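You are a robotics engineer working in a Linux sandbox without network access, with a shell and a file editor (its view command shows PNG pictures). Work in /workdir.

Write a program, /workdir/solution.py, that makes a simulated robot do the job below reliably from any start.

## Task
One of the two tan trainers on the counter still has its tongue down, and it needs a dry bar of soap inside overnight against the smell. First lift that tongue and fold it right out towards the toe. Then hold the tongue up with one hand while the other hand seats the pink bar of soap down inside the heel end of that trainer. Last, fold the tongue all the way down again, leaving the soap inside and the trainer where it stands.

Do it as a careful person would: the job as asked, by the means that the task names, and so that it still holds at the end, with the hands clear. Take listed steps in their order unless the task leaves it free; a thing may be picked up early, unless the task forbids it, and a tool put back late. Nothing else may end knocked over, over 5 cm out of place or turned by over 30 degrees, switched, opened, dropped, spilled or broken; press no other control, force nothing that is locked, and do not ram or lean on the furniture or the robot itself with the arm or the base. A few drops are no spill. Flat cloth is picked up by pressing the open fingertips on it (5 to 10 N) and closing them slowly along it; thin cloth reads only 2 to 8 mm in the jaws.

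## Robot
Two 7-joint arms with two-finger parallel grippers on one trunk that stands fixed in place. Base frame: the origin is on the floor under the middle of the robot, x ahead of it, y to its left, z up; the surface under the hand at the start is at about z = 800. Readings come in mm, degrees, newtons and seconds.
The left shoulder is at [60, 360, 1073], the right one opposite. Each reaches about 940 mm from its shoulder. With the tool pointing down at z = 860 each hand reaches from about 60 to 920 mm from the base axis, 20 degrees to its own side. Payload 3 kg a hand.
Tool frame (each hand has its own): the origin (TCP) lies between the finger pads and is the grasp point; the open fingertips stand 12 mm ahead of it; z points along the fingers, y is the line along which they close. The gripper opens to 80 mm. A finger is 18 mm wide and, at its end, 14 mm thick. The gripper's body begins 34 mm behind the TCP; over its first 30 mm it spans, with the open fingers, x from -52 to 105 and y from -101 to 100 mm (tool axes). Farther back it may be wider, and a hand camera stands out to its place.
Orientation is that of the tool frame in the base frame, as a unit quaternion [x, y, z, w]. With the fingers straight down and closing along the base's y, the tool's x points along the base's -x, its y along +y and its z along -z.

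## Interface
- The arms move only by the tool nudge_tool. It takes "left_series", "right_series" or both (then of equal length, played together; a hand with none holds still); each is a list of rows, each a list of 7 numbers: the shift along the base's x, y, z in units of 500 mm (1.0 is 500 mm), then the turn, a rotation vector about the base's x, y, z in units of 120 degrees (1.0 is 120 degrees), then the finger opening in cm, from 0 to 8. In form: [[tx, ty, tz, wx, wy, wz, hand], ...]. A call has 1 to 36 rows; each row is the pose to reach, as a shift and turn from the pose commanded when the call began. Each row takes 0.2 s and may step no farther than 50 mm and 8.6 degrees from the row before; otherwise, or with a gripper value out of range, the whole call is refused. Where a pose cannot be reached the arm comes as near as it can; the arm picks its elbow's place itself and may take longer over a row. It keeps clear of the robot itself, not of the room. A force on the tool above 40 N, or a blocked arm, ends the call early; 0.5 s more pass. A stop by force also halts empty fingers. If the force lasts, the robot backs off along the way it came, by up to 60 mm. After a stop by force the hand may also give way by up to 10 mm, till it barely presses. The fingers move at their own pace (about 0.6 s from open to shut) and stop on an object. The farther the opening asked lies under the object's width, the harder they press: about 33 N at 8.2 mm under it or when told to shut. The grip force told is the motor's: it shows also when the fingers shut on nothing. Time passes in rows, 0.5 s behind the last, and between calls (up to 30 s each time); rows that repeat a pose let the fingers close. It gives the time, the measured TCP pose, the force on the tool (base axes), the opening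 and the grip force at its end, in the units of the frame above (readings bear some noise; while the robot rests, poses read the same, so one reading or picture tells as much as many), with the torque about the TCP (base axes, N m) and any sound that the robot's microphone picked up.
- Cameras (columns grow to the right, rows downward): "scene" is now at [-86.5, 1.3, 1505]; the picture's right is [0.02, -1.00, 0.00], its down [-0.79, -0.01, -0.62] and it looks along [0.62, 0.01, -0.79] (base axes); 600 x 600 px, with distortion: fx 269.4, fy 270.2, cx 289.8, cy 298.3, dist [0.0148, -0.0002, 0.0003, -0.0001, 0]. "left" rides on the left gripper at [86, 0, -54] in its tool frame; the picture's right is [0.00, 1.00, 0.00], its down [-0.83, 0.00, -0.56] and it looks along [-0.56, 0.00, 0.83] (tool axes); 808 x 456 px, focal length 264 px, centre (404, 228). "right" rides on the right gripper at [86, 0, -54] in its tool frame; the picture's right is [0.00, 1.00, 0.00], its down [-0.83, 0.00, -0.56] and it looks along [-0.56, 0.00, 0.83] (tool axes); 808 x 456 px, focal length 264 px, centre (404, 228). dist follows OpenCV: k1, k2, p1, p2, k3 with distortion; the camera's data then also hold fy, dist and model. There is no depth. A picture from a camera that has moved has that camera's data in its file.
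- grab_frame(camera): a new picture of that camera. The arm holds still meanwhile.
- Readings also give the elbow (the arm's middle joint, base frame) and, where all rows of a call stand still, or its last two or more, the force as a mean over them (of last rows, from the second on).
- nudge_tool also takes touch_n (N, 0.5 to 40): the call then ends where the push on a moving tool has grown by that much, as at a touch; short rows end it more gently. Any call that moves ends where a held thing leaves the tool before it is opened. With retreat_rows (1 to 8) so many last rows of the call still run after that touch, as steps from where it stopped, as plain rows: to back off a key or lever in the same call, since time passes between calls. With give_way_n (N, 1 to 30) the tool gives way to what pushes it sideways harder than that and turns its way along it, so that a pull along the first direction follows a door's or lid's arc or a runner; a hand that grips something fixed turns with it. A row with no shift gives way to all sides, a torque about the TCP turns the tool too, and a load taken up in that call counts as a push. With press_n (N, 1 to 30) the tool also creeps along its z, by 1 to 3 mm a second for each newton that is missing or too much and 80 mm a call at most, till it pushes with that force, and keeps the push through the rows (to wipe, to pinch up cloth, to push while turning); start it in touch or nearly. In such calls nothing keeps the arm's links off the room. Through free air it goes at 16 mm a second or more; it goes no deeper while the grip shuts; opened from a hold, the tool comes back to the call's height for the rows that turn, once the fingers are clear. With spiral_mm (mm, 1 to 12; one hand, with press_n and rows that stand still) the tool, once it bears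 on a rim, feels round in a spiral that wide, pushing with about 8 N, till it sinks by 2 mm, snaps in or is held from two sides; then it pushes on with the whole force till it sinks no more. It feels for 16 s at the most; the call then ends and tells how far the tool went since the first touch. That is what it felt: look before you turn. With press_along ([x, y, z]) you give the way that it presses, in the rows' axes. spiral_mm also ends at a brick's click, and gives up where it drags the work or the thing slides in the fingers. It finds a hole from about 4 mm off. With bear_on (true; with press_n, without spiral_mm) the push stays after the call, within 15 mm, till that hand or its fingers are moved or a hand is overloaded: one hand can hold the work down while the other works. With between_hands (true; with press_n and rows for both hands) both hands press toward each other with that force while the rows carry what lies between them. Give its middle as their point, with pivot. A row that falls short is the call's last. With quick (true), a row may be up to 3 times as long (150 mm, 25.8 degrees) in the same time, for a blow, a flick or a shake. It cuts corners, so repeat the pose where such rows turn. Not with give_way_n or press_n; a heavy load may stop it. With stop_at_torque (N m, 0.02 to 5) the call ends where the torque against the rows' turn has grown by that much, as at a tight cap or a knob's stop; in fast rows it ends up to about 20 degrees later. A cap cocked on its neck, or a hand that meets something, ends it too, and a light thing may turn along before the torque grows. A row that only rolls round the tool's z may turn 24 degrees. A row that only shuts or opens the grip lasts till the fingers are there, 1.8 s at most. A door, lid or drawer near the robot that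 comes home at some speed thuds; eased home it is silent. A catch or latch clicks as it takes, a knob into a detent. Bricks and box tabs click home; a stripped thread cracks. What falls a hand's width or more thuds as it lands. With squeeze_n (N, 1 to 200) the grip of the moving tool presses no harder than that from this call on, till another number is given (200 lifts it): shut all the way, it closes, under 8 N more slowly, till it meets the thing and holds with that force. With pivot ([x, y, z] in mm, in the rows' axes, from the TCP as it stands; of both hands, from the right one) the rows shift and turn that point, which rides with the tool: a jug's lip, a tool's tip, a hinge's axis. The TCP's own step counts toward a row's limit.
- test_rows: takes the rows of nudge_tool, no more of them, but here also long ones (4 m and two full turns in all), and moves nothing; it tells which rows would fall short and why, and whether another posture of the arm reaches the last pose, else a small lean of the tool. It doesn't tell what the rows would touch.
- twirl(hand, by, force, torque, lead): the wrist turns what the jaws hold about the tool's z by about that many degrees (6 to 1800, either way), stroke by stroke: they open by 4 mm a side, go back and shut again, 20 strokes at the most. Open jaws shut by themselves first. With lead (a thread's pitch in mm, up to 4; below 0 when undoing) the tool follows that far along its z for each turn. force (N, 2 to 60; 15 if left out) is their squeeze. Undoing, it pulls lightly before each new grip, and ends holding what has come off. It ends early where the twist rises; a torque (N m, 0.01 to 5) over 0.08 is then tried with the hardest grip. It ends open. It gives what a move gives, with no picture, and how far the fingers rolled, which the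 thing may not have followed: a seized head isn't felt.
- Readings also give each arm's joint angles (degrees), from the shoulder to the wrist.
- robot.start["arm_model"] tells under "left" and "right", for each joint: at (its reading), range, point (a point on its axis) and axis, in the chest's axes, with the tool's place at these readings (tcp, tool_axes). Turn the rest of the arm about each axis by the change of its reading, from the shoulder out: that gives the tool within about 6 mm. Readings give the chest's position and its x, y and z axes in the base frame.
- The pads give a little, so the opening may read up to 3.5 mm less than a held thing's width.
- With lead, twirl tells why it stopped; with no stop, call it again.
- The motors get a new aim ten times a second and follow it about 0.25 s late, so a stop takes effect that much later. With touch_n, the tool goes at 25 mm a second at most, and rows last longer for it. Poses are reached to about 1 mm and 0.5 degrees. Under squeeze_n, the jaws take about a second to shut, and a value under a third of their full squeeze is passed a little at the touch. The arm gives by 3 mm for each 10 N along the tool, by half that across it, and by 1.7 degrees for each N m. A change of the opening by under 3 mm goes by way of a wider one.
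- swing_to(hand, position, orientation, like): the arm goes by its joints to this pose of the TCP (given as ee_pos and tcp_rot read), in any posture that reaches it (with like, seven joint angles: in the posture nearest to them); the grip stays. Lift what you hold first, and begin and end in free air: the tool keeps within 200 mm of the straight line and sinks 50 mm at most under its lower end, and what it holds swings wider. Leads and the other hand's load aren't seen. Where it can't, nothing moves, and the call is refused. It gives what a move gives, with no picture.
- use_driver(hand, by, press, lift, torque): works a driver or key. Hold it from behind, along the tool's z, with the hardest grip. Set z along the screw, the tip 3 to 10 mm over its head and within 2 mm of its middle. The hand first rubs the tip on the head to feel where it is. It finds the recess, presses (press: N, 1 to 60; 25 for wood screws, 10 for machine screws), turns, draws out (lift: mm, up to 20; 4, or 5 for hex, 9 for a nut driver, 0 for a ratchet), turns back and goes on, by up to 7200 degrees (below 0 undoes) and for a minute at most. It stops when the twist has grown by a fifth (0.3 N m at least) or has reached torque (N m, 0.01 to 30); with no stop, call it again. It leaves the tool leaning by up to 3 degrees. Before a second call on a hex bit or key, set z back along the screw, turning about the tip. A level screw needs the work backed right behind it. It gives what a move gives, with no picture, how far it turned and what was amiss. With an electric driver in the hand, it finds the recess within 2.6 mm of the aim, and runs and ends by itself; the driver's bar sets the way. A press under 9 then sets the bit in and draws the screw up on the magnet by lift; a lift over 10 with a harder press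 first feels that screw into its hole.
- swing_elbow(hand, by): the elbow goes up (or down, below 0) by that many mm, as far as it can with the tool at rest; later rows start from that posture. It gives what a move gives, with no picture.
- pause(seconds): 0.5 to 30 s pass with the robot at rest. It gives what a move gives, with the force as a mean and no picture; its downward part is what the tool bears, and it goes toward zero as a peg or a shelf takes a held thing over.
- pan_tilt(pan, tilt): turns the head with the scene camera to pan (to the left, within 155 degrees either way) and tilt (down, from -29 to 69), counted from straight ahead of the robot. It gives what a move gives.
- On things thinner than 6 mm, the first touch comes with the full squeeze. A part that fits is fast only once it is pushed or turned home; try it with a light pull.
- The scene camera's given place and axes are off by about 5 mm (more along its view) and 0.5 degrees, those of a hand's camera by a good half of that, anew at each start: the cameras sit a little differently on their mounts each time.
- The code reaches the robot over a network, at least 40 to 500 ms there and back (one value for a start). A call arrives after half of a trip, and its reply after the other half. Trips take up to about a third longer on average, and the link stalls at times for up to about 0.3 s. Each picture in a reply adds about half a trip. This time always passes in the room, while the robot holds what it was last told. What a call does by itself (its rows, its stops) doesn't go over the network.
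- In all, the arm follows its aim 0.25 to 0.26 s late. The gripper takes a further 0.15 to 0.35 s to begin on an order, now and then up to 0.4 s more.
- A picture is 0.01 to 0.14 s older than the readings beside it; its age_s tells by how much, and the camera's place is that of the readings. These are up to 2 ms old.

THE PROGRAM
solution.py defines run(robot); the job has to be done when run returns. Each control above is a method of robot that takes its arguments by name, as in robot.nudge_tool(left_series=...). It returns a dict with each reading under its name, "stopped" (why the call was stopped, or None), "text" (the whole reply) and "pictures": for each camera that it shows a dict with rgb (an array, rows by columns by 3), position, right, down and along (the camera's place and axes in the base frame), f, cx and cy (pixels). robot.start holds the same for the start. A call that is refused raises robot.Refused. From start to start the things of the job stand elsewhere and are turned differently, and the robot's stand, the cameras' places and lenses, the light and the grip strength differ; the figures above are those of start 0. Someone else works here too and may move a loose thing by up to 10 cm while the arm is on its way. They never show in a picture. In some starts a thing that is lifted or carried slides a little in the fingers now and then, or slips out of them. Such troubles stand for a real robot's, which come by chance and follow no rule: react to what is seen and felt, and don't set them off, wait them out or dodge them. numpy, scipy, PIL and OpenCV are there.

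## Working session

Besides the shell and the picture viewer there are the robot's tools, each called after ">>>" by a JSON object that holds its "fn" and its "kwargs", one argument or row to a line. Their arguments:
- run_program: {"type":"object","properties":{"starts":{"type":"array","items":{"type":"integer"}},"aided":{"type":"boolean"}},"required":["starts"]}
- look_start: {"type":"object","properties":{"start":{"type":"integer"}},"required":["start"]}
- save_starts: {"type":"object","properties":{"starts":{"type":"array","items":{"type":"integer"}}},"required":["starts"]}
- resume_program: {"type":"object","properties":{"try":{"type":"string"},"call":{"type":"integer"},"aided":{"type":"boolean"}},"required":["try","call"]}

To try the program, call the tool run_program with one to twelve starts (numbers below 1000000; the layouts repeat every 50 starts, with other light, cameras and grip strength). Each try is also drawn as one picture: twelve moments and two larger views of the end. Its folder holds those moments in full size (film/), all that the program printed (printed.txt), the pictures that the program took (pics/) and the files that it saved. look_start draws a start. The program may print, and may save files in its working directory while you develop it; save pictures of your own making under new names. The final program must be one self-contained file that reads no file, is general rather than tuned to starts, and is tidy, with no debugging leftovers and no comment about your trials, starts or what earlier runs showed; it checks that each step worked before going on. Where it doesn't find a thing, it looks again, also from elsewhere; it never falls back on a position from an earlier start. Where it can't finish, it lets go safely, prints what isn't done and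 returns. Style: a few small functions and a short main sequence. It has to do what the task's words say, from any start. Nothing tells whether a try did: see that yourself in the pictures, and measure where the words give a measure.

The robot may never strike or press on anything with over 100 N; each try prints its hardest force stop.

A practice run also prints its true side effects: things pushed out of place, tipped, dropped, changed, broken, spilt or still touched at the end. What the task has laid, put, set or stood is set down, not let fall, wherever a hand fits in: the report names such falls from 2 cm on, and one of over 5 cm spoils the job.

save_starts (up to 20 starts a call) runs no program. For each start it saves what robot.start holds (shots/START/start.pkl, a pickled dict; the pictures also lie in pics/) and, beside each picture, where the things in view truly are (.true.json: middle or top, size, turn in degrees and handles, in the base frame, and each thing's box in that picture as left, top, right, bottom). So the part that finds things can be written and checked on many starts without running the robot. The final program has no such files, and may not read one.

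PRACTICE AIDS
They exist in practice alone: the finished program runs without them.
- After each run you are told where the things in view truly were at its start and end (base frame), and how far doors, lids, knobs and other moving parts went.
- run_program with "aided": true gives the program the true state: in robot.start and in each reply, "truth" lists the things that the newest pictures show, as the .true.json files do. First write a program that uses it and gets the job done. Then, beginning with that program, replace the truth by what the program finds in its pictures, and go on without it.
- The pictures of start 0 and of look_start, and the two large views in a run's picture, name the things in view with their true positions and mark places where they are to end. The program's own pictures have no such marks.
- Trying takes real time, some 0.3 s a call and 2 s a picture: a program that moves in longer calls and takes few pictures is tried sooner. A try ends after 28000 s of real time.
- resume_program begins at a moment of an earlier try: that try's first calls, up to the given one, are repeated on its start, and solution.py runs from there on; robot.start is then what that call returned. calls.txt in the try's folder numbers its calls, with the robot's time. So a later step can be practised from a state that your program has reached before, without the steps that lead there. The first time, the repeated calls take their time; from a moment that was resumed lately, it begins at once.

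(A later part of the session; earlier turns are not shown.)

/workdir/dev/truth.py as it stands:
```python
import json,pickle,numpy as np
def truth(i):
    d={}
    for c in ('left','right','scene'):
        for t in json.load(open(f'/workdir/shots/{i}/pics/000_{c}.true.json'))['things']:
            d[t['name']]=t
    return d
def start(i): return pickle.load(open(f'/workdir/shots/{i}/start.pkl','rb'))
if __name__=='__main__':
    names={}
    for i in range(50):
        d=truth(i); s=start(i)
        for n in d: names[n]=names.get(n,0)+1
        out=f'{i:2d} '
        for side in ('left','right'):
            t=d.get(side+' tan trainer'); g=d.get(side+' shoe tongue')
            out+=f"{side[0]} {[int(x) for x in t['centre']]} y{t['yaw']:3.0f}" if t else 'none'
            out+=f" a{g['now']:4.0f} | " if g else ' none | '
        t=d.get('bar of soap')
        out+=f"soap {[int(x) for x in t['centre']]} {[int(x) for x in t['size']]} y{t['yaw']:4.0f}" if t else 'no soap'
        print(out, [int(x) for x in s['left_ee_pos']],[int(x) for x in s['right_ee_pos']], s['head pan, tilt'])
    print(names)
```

View /workdir/dev/m1.png

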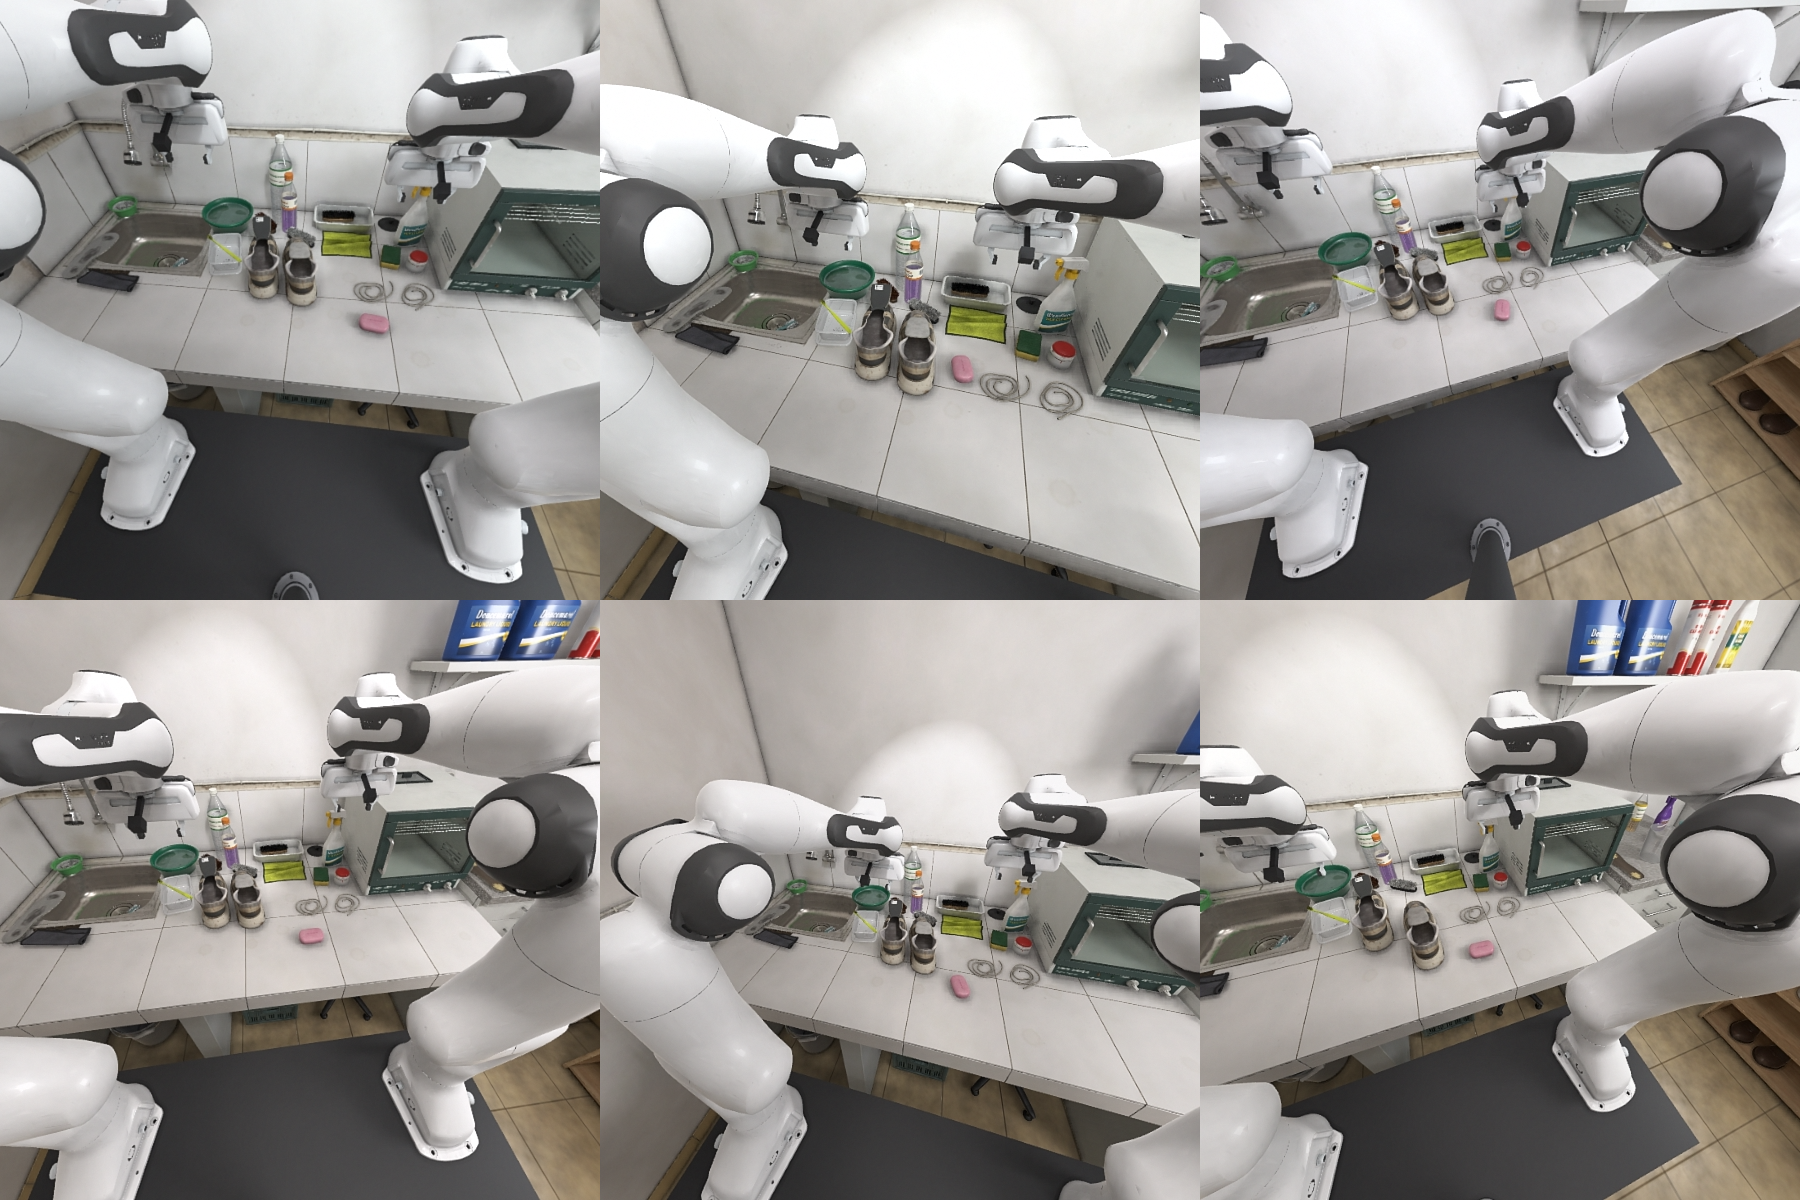

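```bash
cd /workdir; cat > dev/lib.py <<'E'
import numpy as np, cv2
from scipy.spatial.transform import Rotation as Rot

DOWN = Rot.from_quat([0, 1, 0, 0])

def unit(v):
    v = np.asarray(v, float)
    return v / np.linalg.norm(v)

def frame(z, x):
    z = unit(z); x = np.asarray(x, float); x = unit(x - z * (x @ z))
    return Rot.from_matrix(np.column_stack([x, np.cross(z, x), z]))

CAM_P = np.array([86., 0, -54]); CAM_A = np.array([-.563, 0, .826]); CAM_D = np.array([-.826, 0, -.563])

def cam_pose(eye, at, down):
    """tool pose that puts the camera at eye looking at 'at', picture's down along 'down'"""
    W = frame(np.subtract(at, eye), down); T = frame(CAM_A, CAM_D)
    R = W * T.inv()
    return np.asarray(eye, float) - R.apply(CAM_P), R

class Bot:
    def __init__(s, robot):
        s.r = robot; s.last = dict(robot.start)
        s.grip = {h: s.last[h + '_gripper_width'] for h in ('left', 'right')}
    def take(s, o):
        s.last.update(o); return o
    def pos(s, h): return np.array(s.last[h + '_ee_pos'], float)
    def rot(s, h): return Rot.from_quat(s.last[h + '_tcp_rot'])
    def force(s, h): return np.array(s.last[h + '_wrist_force'], float)
    def rows(s, h, way, step=40, turn=7.5):
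        p0, r0 = s.pos(h), s.rot(h); p, r = p0, r0; out = []
        for w in way:
            q, t = np.asarray(w[0], float), w[1]
            g = w[2] if len(w) > 2 else s.grip[h]
            s.grip[h] = g
            d = (t * r.inv()).as_rotvec()
            n = max(1, int(np.ceil(max(np.linalg.norm(q - p) / step, np.degrees(np.linalg.norm(d)) / turn))))
            for k in range(1, n + 1):
                rr = Rot.from_rotvec(d * k / n) * r
                out.append([*((p + (q - p) * k / n - p0) / 500), *(np.degrees((rr * r0.inv()).as_rotvec()) / 120), min(8, g / 10)])
            p, r = q, t
        return [[float(x) for x in row] for row in out]
    def go(s, h, *way, step=40, turn=7.5, **kw):
        rows = s.rows(h, way, step, turn)
        if len(rows) > 36:
            if len(way) > 1:
                for w in way: o = s.go(h, w, step=step, turn=turn, **kw)
                return o
            o = s.take(s.r.nudge_tool(**{h + '_series': rows[:36]}, **kw))
            return o if o['stopped'] else s.go(h, *way, step=step, turn=turn, **kw)
        o = s.take(s.r.nudge_tool(**{h + '_series': rows}, **kw))
        print(h, 'to', np.round(way[-1][0], 1), 'at', s.pos(h), 'rot err %.1f' % np.degrees((s.rot(h) * way[-1][1].inv()).magnitude()), 'F', s.force(h), 'w', s.last[h + '_gripper_width'], 'stop', o['stopped'], 'pics', list(o.get('pictures', {})))
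        return o
    def snap(s, cam):
        return s.take(s.r.grab_frame(camera=cam))['pictures'][cam]
E
cat > dev/e1.py <<'E'
def run(robot):
    b = Bot(robot)
    print(robot.start.keys())
    c = np.array([630., 61, 870])
    o=b.go('left', ([400, 400, 1200], DOWN))
    print(o['text'])
    for eye, down in [((480, 40, 1100), (1, 0, 0)), ((560, 50, 1080), (1, 0, 0)), ((630, 60, 1120), (1, 0, 0)), ((600, -80, 1060), (1, .1, 0)),
                      ((620, -150, 1000), (0, 1, 0)), ((600, -150, 930), (0, 1, 1)), ((400, 30, 1000), (1, 0, 1)), ((480, 40, 1010), (1, 0, 1))]:
        p, R = cam_pose(eye, c, down)
        if (p[2] < 880): print('low', p); continue
        up = b.pos('right'); up[2] = max(up[2], 1080)
        b.go('right', (up, b.rot('right')), ([p[0], p[1], max(p[2], 1080)], R), (p, R))
        o = b.snap('right')
    print(b.last['text'])
E
cat dev/lib.py dev/e1.py > solution.py
python3 -c "
exec(open('dev/lib.py').read())
c = np.array([630., 61, 870])
for eye, down in [((480, 40, 1100), (1, 0, 0)), ((560, 50, 1080), (1, 0, 0)), ((630, 60, 1120), (1, 0, 0)), ((600, -80, 1060), (1, .1, 0)),((620, -150, 1000), (0, 1, 0)), ((600, -150, 930), (0, 1, 1)), ((400, 30, 1000), (1, 0, 1)), ((480, 40, 1010), (1, 0, 1))]:
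    p,R=cam_pose(eye,c,down); print(p.round(),R.as_matrix().T.round(2).tolist())
"
```

```text
[ 565.   45. 1044.] [[-1.0, -0.0, 0.02], [-0.0, 1.0, 0.09], [-0.02, 0.09, -1.0]]
[ 628.   54. 1005.] [[-0.96, -0.01, 0.27], [-0.0, 1.0, 0.05], [-0.27, 0.05, -0.96]]
[ 671.   60. 1027.] [[-0.83, -0.0, 0.56], [0.0, 1.0, 0.0], [-0.56, 0.0, -0.83]]
[652. -25. 992.] [[-0.89, -0.33, 0.33], [-0.08, 0.81, 0.59], [-0.45, 0.49, -0.74]]
[621. -49. 986.] [[0.03, -0.91, -0.41], [-1.0, -0.0, -0.08], [0.07, 0.41, -0.91]]
[610. -50. 944.] [[-0.01, -0.77, -0.64], [-0.99, 0.11, -0.11], [0.15, 0.63, -0.76]]
[501.  40. 990.] [[-0.9, -0.04, -0.44], [-0.09, 0.99, 0.09], [0.44, 0.11, -0.89]]
[575.  49. 977.] [[-0.97, -0.05, -0.22], [-0.07, 0.99, 0.07], [0.22, 0.09, -0.97]]
```

>>> {"fn": "run_program", "kwargs": {
  "starts": [0],
  "aided": true
}}

```text
start 0: the program ran to its end; ended at 25 s after 17 calls; force stops 0; side effects: none; picture: runs/004_start0/film.png
truly, at the start (base frame, mm): right shoe tongue middle [652.0, 64.0, 904.0], turned to -0.0 degrees (shut 0.0, open 160.0); bar of soap middle [370.0, -86.0, 815.0], turned -7.0 degrees; inside of the right trainer top [645.0, 61.0, 836.0], turned 8.0 degrees; tile cleaner bottle trigger middle [847.0, -306.0, 1025.0], turned to -0.0 degrees (shut 0.0, open 20.0); toothbrush middle [688.0, 338.0, 863.0], turned 51.0 degrees; clear plastic box middle [697.0, 336.0, 830.0], turned -78.0 degrees; left tan trainer middle [661.0, 192.0, 861.0], turned 10.0 degrees; left shoe tongue middle [786.0, 214.0, 892.0], turned to 159.7 degrees (shut 0.0, open 160.0); clear lid middle [696.0, 341.0, 802.0], turned -78.0 degrees; spray head middle [819.0, 633.0, 1105.0], turned to 0.0 degrees (shut -25.0, open 30.0); dial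 middle [720.0, -350.0, 848.0], turned to 0.0 degrees (shut 0.0, open 355.0); dryer door middle [596.0, -606.0, 1022.0], turned to 0.0 degrees (shut 0.0, open 115.0); tile cleaner bottle middle [860.0, -340.0, 935.0], turned -70.0 degrees; bottle cap middle [904.0, 126.0, 1028.0], turned -140.0 degrees; right tan trainer middle [644.0, 63.0, 861.0], turned 8.0 degrees; sponge middle [750.0, -265.0, 816.0]
truly, at the end (base frame, mm): right shoe tongue middle [652.0, 64.0, 904.0], turned to -0.0 degrees (shut 0.0, open 160.0); bar of soap middle [370.0, -86.0, 815.0], turned -7.0 degrees; inside of the right trainer top [645.0, 61.0, 836.0], turned 8.0 degrees; right tan trainer middle [644.0, 63.0, 861.0], turned 8.0 degrees; left tan trainer middle [661.0, 192.0, 861.0], turned 10.0 degrees; left shoe tongue middle [786.0, 214.0, 892.0], turned to 159.7 degrees (shut 0.0, open 160.0); shoelace middle [583.0, -191.0, 802.0]; soft white brush middle [832.0, 72.0, 818.0], turned -122.0 degrees; toothbrush middle [688.0, 338.0, 863.0], turned 51.0 degrees; bottle cap middle [904.0, 126.0, 1028.0], turned -140.0 degrees; clear plastic box middle [697.0, 336.0, 830.0], turned -78.0 degrees; shoe soap bottle middle [904.0, 126.0, 916.0], turned -140.0 degrees; yellow-green cloth middle [832.0, -108.0, 806.0]; clear lid middle [696.0, 341.0, 802.0], turned -78.0 degrees; sponge middle [750.0, -265.0, 816.0]; horsehair brush middle [914.0, 223.0, 819.0], turned -137.0 degrees
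truly, parts that move: right shoe tongue turns from 0 (shut) to 160 (open) degrees: -0 at the start, -0 to -0 on the way, -0 at the end; tile cleaner bottle trigger turns from 0 (shut) to 20 (open) degrees: -0 at the start, -0 to -0 on the way, -0 at the end; left shoe tongue turns from 0 (shut) to 160 (open) degrees: 159.7 at the start, 159.7 to 159.7 on the way, 159.7 at the end; spray head turns from -25 (shut) to 30 (open) degrees: 0 at the start, 0 to 0 on the way, 0 at the end; dial turns from 0 (shut) to 355 (open) degrees: 0 at the start, 0 to 0 on the way, 0 at the end; dryer door turns from 0 (shut) to 115 (open) degrees: 0 at the start, 0 to 0 on the way, 0 at the end
dict_keys(['stopped', 'text', 't', 'left_ee_pos', 'left_tcp_rot', 'left_wrist_force', 'left_moment', 'left_gripper_width', 'left_grasp_force', 'left_joint angles', 'left_elbow', 'right_ee_pos', 'right_tcp_rot', 'right_wrist_force', 'right_moment', 'right_gripper_width', 'right_grasp_force', 'right_joint angles', 'right_elbow', 'chest position', 'chest axes', 'head pan, tilt', 'truth', 'pictures', 'arm_model'])
left to [ 400  400 1200] at [ 400.2  399.2 1201.4] rot err 0.3 F [ 0.1  0.6 -0.6] w 79.9 stop None pics []
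t: 1.6
left_ee_pos: [400.2, 399.2, 1201.4]
left_tcp_rot: [0.001, 1.0, -0.001, 0.002]
left_wrist_force: [0.1, 0.6, -0.6]
left_moment: [-0.02, 0.04, -0.04]
left_gripper_width: 79.9
left_grasp_force: 0.0
left_joint angles: [-1.5, -39.6, -3.7, 135.9, -2.3, 83.4, -4.2]
left_elbow: [-78.7, 361.7, 1367.1]
right_ee_pos: [627.7, -250.3, 1224.1]
right_tcp_rot: [0.0, 1.0, 0.0, 0.0]
right_wrist_force: [1.4, 0.1, -0.8]
right_moment: [-0.02, 0.07, 0.0]
right_gripper_width: 79.9
right_grasp_force: 0.0
right_joint angles: [6.9, 3.2, 4.2, 92.0, -0.2, 84.8, 11.1]
right_elbow: [161.5, -340.7, 1385.5]
left joints allow a turn about the tool's z of: [270.0, -190.0]
chest position: [0.2, -0.0, 1073.0]
chest axes: [[1.0, 0.0, -0.0002], [0.0, 1.0, 0.0], [0.0002, 0.0, 1.0]]
head pan, tilt: [1.0, 51.8]
right to [ 564.8   45.1 1044.3] at [ 564.6   42.7 1043.8] rot err 0.2 F [0.5 1.1 0.2] w 79.9 stop None pics []
right to [ 628.    53.9 1004.6] at [ 627.9   56.6 1005.1] rot err 0.2 F [ 0.  -0.2 -0.2] w 79.9 stop None pics []
right to [ 670.6   60.4 1026.9] at [ 638.6   58.3 1078.7] rot err 14.2 F [-0.1  0.6 -2.1] w 79.9 stop None pics []
right to [651.9 -25.4 991.9] at [652.2 -28.4 994. ] rot err 0.3 F [ 0.1 -0.4 -0.2] w 79.9 stop None pics []
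right to [621.1 -49.5 985.7] at [620.7 -47.8 985.7] rot err 0.4 F [0.9 0.7 0.4] w 79.9 stop None pics []
right to [609.6 -49.8 943.7] at [610.1 -50.2 941.9] rot err 0.3 F [ 0.4 -0.3  0.8] w 79.9 stop None pics []
right to [500.6  39.5 989.8] at [500.   38.8 989.5] rot err 0.4 F [ 0.5  1.2 -1.5] w 79.9 stop None pics []
right to [575.4  49.3 976.5] at [574.1  50.9 976.7] rot err 0.2 F [ 1.1 -0.1  1.1] w 79.9 stop None pics []
taken
```

```bash
cd /workdir; ls runs/004_start0 runs/004_start0/*/; cat runs/004_start0/calls.txt | cut -c1-200; python3 -c "
from PIL import Image
import glob
fs=sorted(glob.glob('runs/004_start0/pics/*right.png'))[-8:]
W=Image.new('RGB',(1616,456*4))
for j,f in enumerate(fs): W.paste(Image.open(f),(808*(j%2),456*(j//2)))
W.save('dev/m.png')"
```

```text
runs/004_start0:
calls.txt
film
film.png
pics
printed.txt
solution.py

runs/004_start0/film/:
00_0s.png
01_0s.png
02_7s.png
03_7s.png
04_7s.png
05_15s.png
06_15s.png
07_22s.png
08_22s.png
09_22s.png
10_25s.png
11_25s.png

runs/004_start0/pics/:
000_left.json
000_left.png
000_right.json
000_right.png
000_scene.json
000_scene.png
003_right.json
003_right.png
006_right.json
006_right.png
008_right.json
008_right.png
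010_right.json
010_right.png
013_right.json
013_right.png
015_right.json
015_right.png
018_right.json
018_right.png
020_right.json
020_right.png
1 1.6 s nudge_tool
2 4.6 s nudge_tool
3 4.7 s grab_frame
4 6.6 s nudge_tool
5 6.7 s grab_frame
6 8.0 s nudge_tool
7 8.1 s grab_frame
8 10.7 s nudge_tool
9 10.7 s grab_frame
10 15.0 s nudge_tool
11 15.1 s grab_frame
12 17.7 s nudge_tool
13 17.8 s grab_frame
14 22.2 s nudge_tool
15 22.3 s grab_frame
16 24.6 s nudge_tool
17 24.7 s grab_frame
```

View /workdir/dev/m.png

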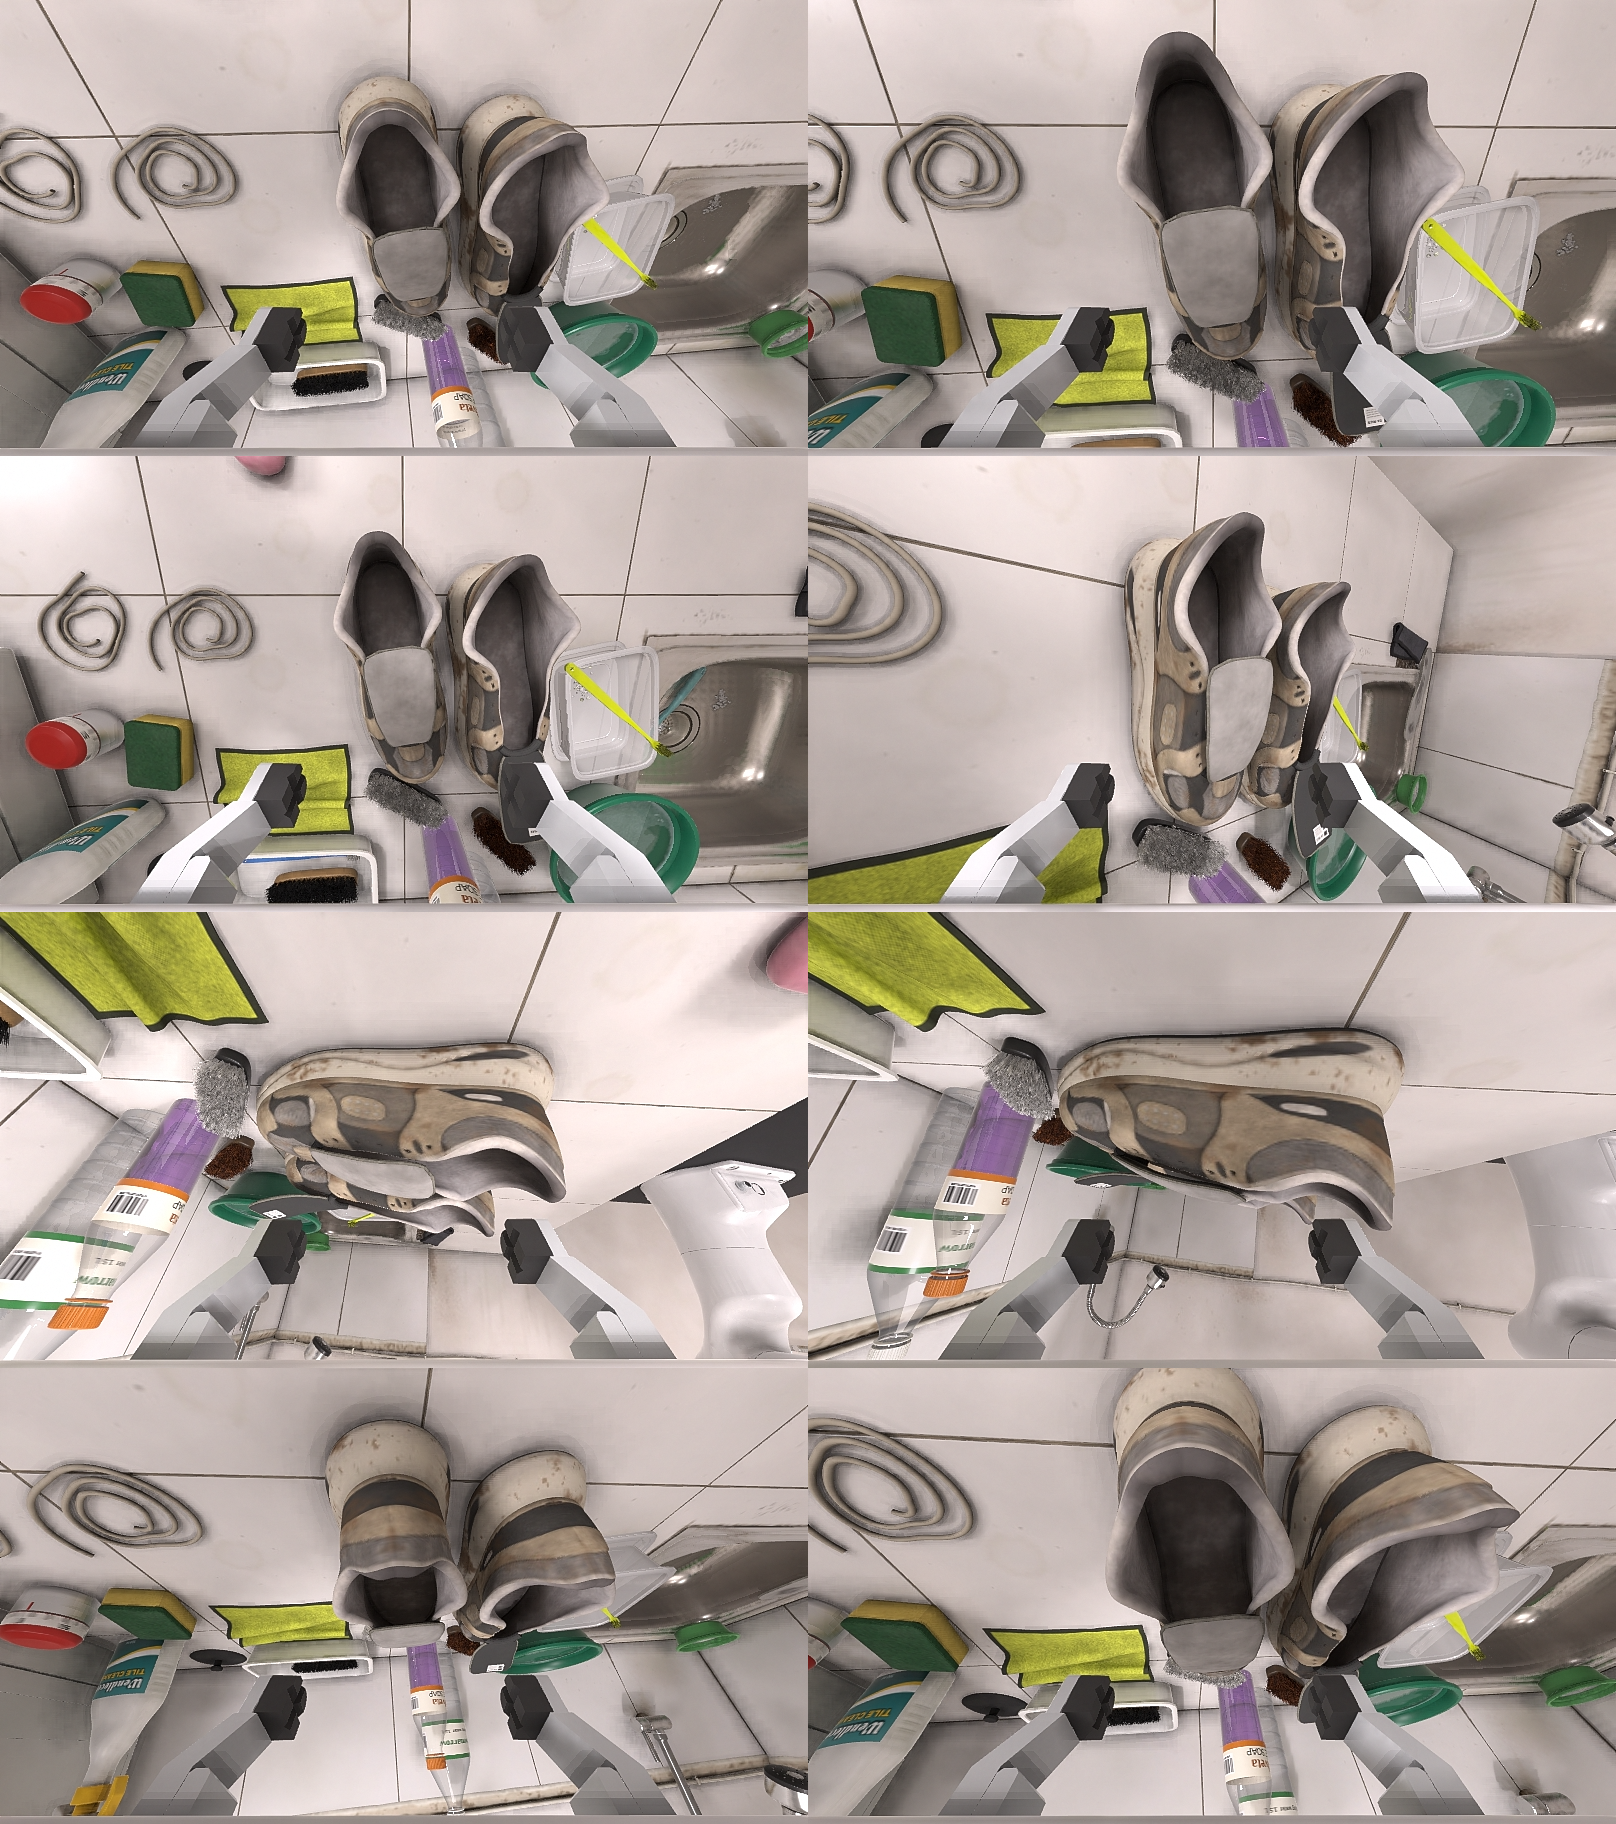

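View /workdir/runs/004_start0/film.png

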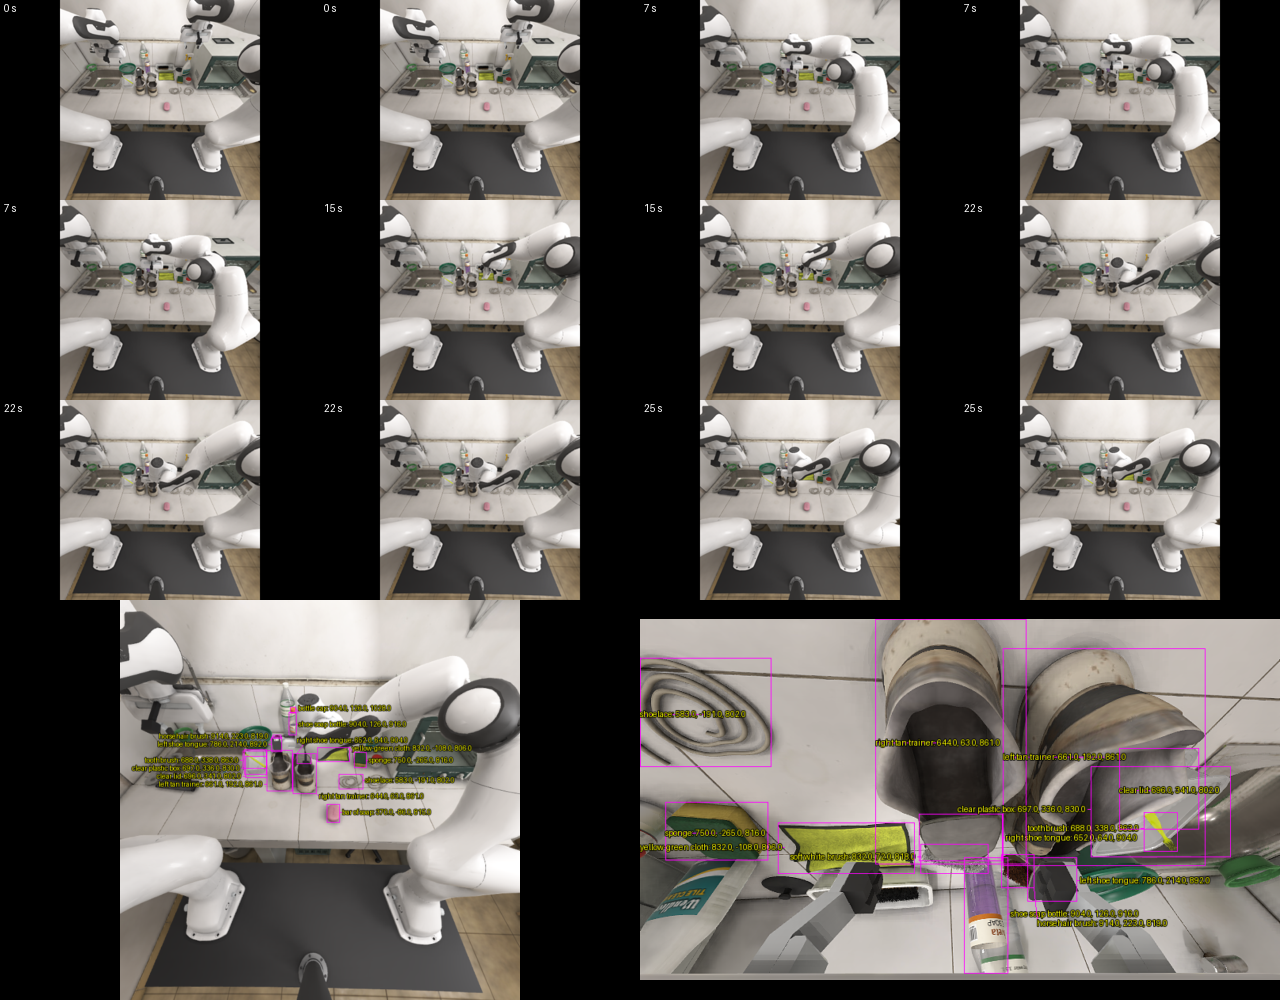

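```bash
cd /workdir; cat > dev/e2.py <<'E'
def run(robot):
    b = Bot(robot)
    P = np.array([480., -70, 1050])
    b.go('right', (P, DOWN))
    p, R = cam_pose([480, 230, 1100], [480, -70, 1100], [0, 0, 1])
    b.go('left', (p + [0, 100, 0], R))
    b.go('left', (p, R))
    for a, g in [(0, 80), (90, 80), (90, 0), (45, 30), (-90, 30)]:
        Rr = Rot.from_euler('z', a, degrees=True) * DOWN
        if a == -90: b.go('right', (P, DOWN, g))
        b.go('right', (P, Rr, g), (P, Rr, g), (P, Rr, g), (P, Rr, g), (P, Rr, g))
        b.snap('left')
        print(b.rot('right').as_quat())
        b.snap('right')
E
cat dev/lib.py dev/e2.py > solution.py
```

```text
(no output)
```

>>> {"fn": "run_program", "kwargs": {
  "starts": [0],
  "aided": true
}}

```text
start 0: the program ran to its end; ended at 25 s after 19 calls; force stops 0; side effects: none; picture: runs/005_start0/film.png
truly, at the start (base frame, mm): right shoe tongue middle [652.0, 64.0, 904.0], turned to -0.0 degrees (shut 0.0, open 160.0); bar of soap middle [370.0, -86.0, 815.0], turned -7.0 degrees; inside of the right trainer top [645.0, 61.0, 836.0], turned 8.0 degrees; tile cleaner bottle trigger middle [847.0, -306.0, 1025.0], turned to -0.0 degrees (shut 0.0, open 20.0); toothbrush middle [688.0, 338.0, 863.0], turned 51.0 degrees; clear plastic box middle [697.0, 336.0, 830.0], turned -78.0 degrees; left tan trainer middle [661.0, 192.0, 861.0], turned 10.0 degrees; left shoe tongue middle [786.0, 214.0, 892.0], turned to 159.7 degrees (shut 0.0, open 160.0); clear lid middle [696.0, 341.0, 802.0], turned -78.0 degrees; spray head middle [819.0, 633.0, 1105.0], turned to 0.0 degrees (shut -25.0, open 30.0); dial middle [720.0, -350.0, 848.0], turned to 0.0 degrees (shut 0.0, open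 355.0); dryer door middle [596.0, -606.0, 1022.0], turned to 0.0 degrees (shut 0.0, open 115.0); tile cleaner bottle middle [860.0, -340.0, 935.0], turned -70.0 degrees; bottle cap middle [904.0, 126.0, 1028.0], turned -140.0 degrees; right tan trainer middle [644.0, 63.0, 861.0], turned 8.0 degrees; sponge middle [750.0, -265.0, 816.0]
truly, at the end (base frame, mm): right shoe tongue middle [652.0, 64.0, 904.0], turned to -0.0 degrees (shut 0.0, open 160.0); bar of soap middle [370.0, -86.0, 815.0], turned -7.0 degrees; inside of the right trainer top [645.0, 61.0, 836.0], turned 8.0 degrees; shoelace middle [583.0, -191.0, 802.0]; right tan trainer middle [644.0, 63.0, 861.0], turned 8.0 degrees; left tan trainer middle [661.0, 192.0, 861.0], turned 10.0 degrees; shoelace middle [582.0, -336.0, 802.0]; left shoe tongue middle [786.0, 214.0, 892.0], turned to 159.7 degrees (shut 0.0, open 160.0); sponge middle [750.0, -265.0, 816.0]; toothbrush middle [688.0, 338.0, 863.0], turned 51.0 degrees; dial middle [720.0, -350.0, 848.0], turned to 0.0 degrees (shut 0.0, open 355.0); yellow-green cloth middle [832.0, -108.0, 806.0]; clear plastic box middle [697.0, 336.0, 830.0], turned -78.0 degrees; kitchen timer middle [720.0, -350.0, 817.0], turned -100.0 degrees; bottle cap middle [904.0, 126.0, 1028.0], turned -140.0 degrees; tile cleaner bottle trigger middle [847.0, -306.0, 1025.0], turned to -0.0 degrees (shut 0.0, open 20.0)
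truly, parts that move: right shoe tongue turns from 0 (shut) to 160 (open) degrees: -0 at the start, -0 to -0 on the way, -0 at the end; tile cleaner bottle trigger turns from 0 (shut) to 20 (open) degrees: -0 at the start, -0 to -0 on the way, -0 at the end; left shoe tongue turns from 0 (shut) to 160 (open) degrees: 159.7 at the start, 159.7 to 159.7 on the way, 159.7 at the end; spray head turns from -25 (shut) to 30 (open) degrees: 0 at the start, 0 to 0 on the way, 0 at the end; dial turns from 0 (shut) to 355 (open) degrees: 0 at the start, 0 to 0 on the way, 0 at the end; dryer door turns from 0 (shut) to 115 (open) degrees: 0 at the start, 0 to 0 on the way, 0 at the end
right to [ 480.  -70. 1050.] at [ 478.4  -70.9 1051.6] rot err 0.2 F [ 0.4 -1.2  0.2] w 79.9 stop None pics []
left to [ 480.   236.9 1140.6] at [ 479.7  236.  1141.1] rot err 0.5 F [ 0.2  0.3 -0.2] w 79.9 stop None pics []
left to [ 480.   136.9 1140.6] at [ 481.3  137.4 1139.8] rot err 0.3 F [ 0.2  0.1 -0.9] w 79.9 stop None pics []
right to [ 480.  -70. 1050.] at [ 480.4  -69.8 1049.6] rot err 0.0 F [-0.1 -0.2  0.4] w 79.9 stop None pics []
[0. 1. 0. 0.]
right to [ 480.  -70. 1050.] at [ 481.2  -69.5 1048.9] rot err 0.3 F [ 0.3  0.1 -1.1] w 79.9 stop None pics []
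[-0.70610416  0.70810445  0.00100015 -0.0020003 ]
right to [ 480.  -70. 1050.] at [ 480.2  -69.9 1049.5] rot err 0.5 F [0.7 0.5 0.4] w 0.3 stop None pics []
[ 0.70910141 -0.70510084  0.00200029 -0.00200029]
right to [ 480.  -70. 1050.] at [ 479.9  -69.5 1049.7] rot err 0.4 F [ 0.1  0.3 -0.2] w 29.9 stop None pics []
[-0.37999487  0.92498751  0.00099999  0.00099999]
right to [ 480.  -70. 1050.] at [ 479.5  -70.1 1051.1] rot err 0.3 F [0.2 0.4 1.4] w 29.9 stop None pics []
right to [ 480.  -70. 1050.] at [ 480.1  -70.5 1049.9] rot err 0.3 F [-0.4  0.4  0.5] w 29.9 stop None pics []
[ 0.70610451  0.70810481  0.         -0.0020003 ]
```

```bash
cd /workdir; cat > dev/geo.py <<'E'
import json,glob,numpy as np,cv2
from scipy.spatial.transform import Rotation as Rot
def load(f):
    c=json.load(open(f.replace('.png','.json')))
    for k in ('position','right','down','along'): c[k]=np.array(c[k],float)
    c['rgb']=cv2.imread(f)[:,:,::-1].copy(); return c
def proj(c,P):
    d=np.asarray(P,float)-c['position']; z=d@c['along']; x=d@c['right']/z; y=d@c['down']/z
    if 'dist' in c:
        k1,k2,p1,p2,k3=c['dist']; r=x*x+y*y; g=1+k1*r+k2*r*r+k3*r**3
        x,y=x*g+2*p1*x*y+p2*(r+2*x*x),y*g+p1*(r+2*y*y)+2*p2*x*y
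    return np.stack([c['cx']+c['f']*x,c['cy']+c.get('fy',c['f'])*y],-1)
def ortho(c,o,u,v,ur,vr,s=4,grid=10):
    U,V=np.meshgrid(np.arange(ur[0],ur[1],1/s),np.arange(vr[1],vr[0],-1/s))
    P=np.asarray(o,float)+U[...,None]*np.asarray(u,float)+V[...,None]*np.asarray(v,float)
    m=proj(c,P).astype(np.float32)
    im=cv2.remap(c['rgb'],m[...,0],m[...,1],cv2.INTER_CUBIC)
    if grid:
        g=im.copy()
        for a in range(int(np.ceil(ur[0]/grid))*grid,ur[1],grid):
            x=int((a-ur[0])*s); cv2.line(g,(x,0),(x,g.shape[0]),(255,0,0) if a%(5*grid)==0 else (0,160,255),1)
        for a in range(int(np.ceil(vr[0]/grid))*grid,vr[1],grid):
            y=int((vr[1]-a)*s); cv2.line(g,(0,y),(g.shape[1],y),(255,0,0) if a%(5*grid)==0 else (0,160,255),1)
        im=cv2.addWeighted(im,.7,g,.3,0)
        for a in range(int(np.ceil(ur[0]/50))*50,ur[1],50): cv2.putText(im,str(a),(int((a-ur[0])*s)+2,12),0,.45,(255,0,0),1)
        for a in range(int(np.ceil(vr[0]/50))*50,vr[1],50): cv2.putText(im,str(a),(2,int((vr[1]-a)*s)-2),0,.45,(255,0,0),1)
    return im
def save(f,im): cv2.imwrite(f,np.ascontiguousarray(im[:,:,::-1]))
def tile(ims,n):
    h=max(i.shape[0] for i in ims); w=max(i.shape[1] for i in ims)
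    W=np.zeros((h*((len(ims)+n-1)//n),w*n,3),np.uint8)
    for j,i in enumerate(ims): W[h*(j//n):h*(j//n)+i.shape[0],w*(j%n):w*(j%n)+i.shape[1]]=i
    return W
E
python3 -c "
import sys; sys.path.insert(0,'dev')
from geo import *
fs=sorted(glob.glob('runs/005_start0/pics/*left.png'))[1:]
ims=[ortho(load(fs[j]),[480,-70,1050],[-1,0,0],[0,0,1],(-130,130),(-25,190),3) for j in (0,1,2,3)]
save('dev/m.png',tile(ims,2))"
```

```text
(no output)
```

View /workdir/dev/m.png

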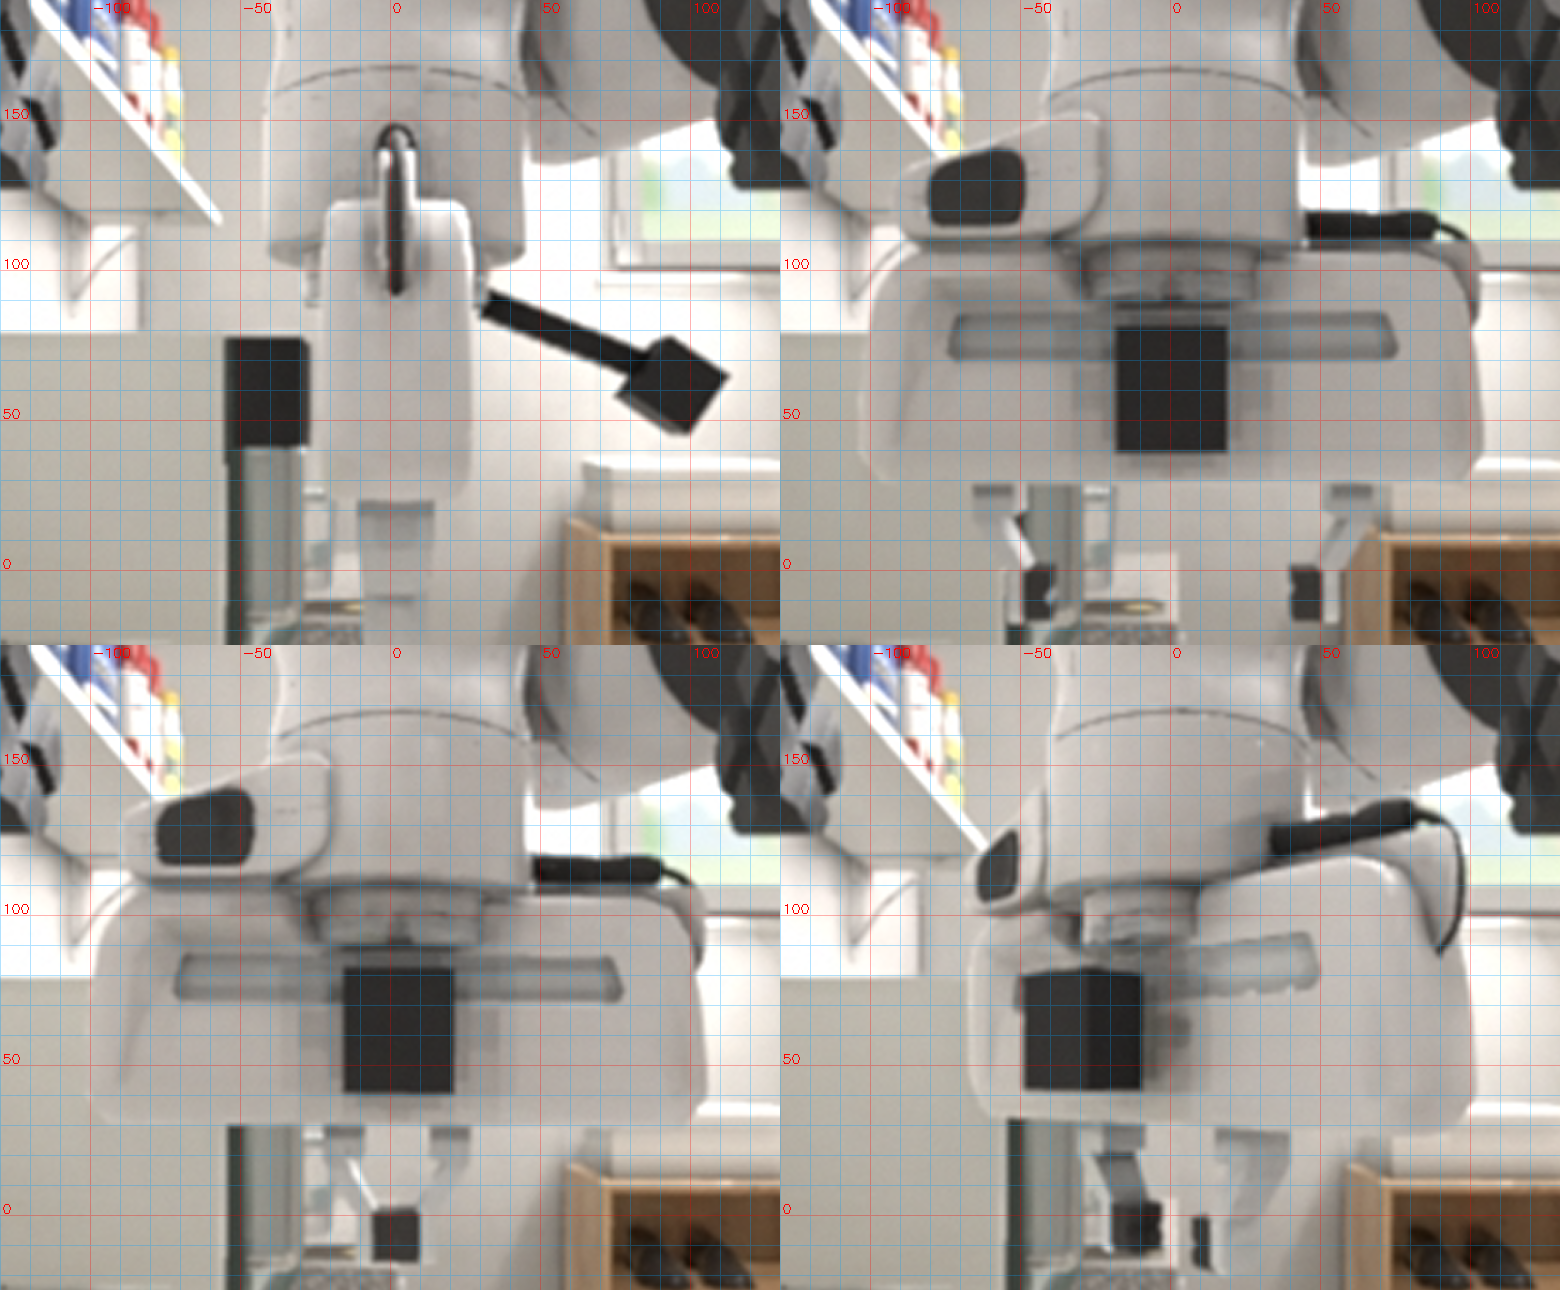

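```bash
cd /workdir
python3 -c "
import sys; sys.path.insert(0,'dev')
from geo import *
fs=sorted(glob.glob('runs/004_start0/pics/*right.png'))[1:]
a=np.radians(8.1);u=np.array([np.cos(a),np.sin(a),0]);v=np.array([-u[1],u[0],0]);z=np.array([0,0,1.])
o=np.array([710,73,0.])
ims=[ortho(load(fs[1]),o+905*z,u,v,(-240,100),(-70,70),4),ortho(load(fs[2]),o+905*z,u,v,(-240,100),(-70,70),4),ortho(load(fs[5]),o-30*v,u,z,(-240,100),(795,935),4)]
save('dev/m.png',tile(ims,1))"
```

```text
(no output)
```

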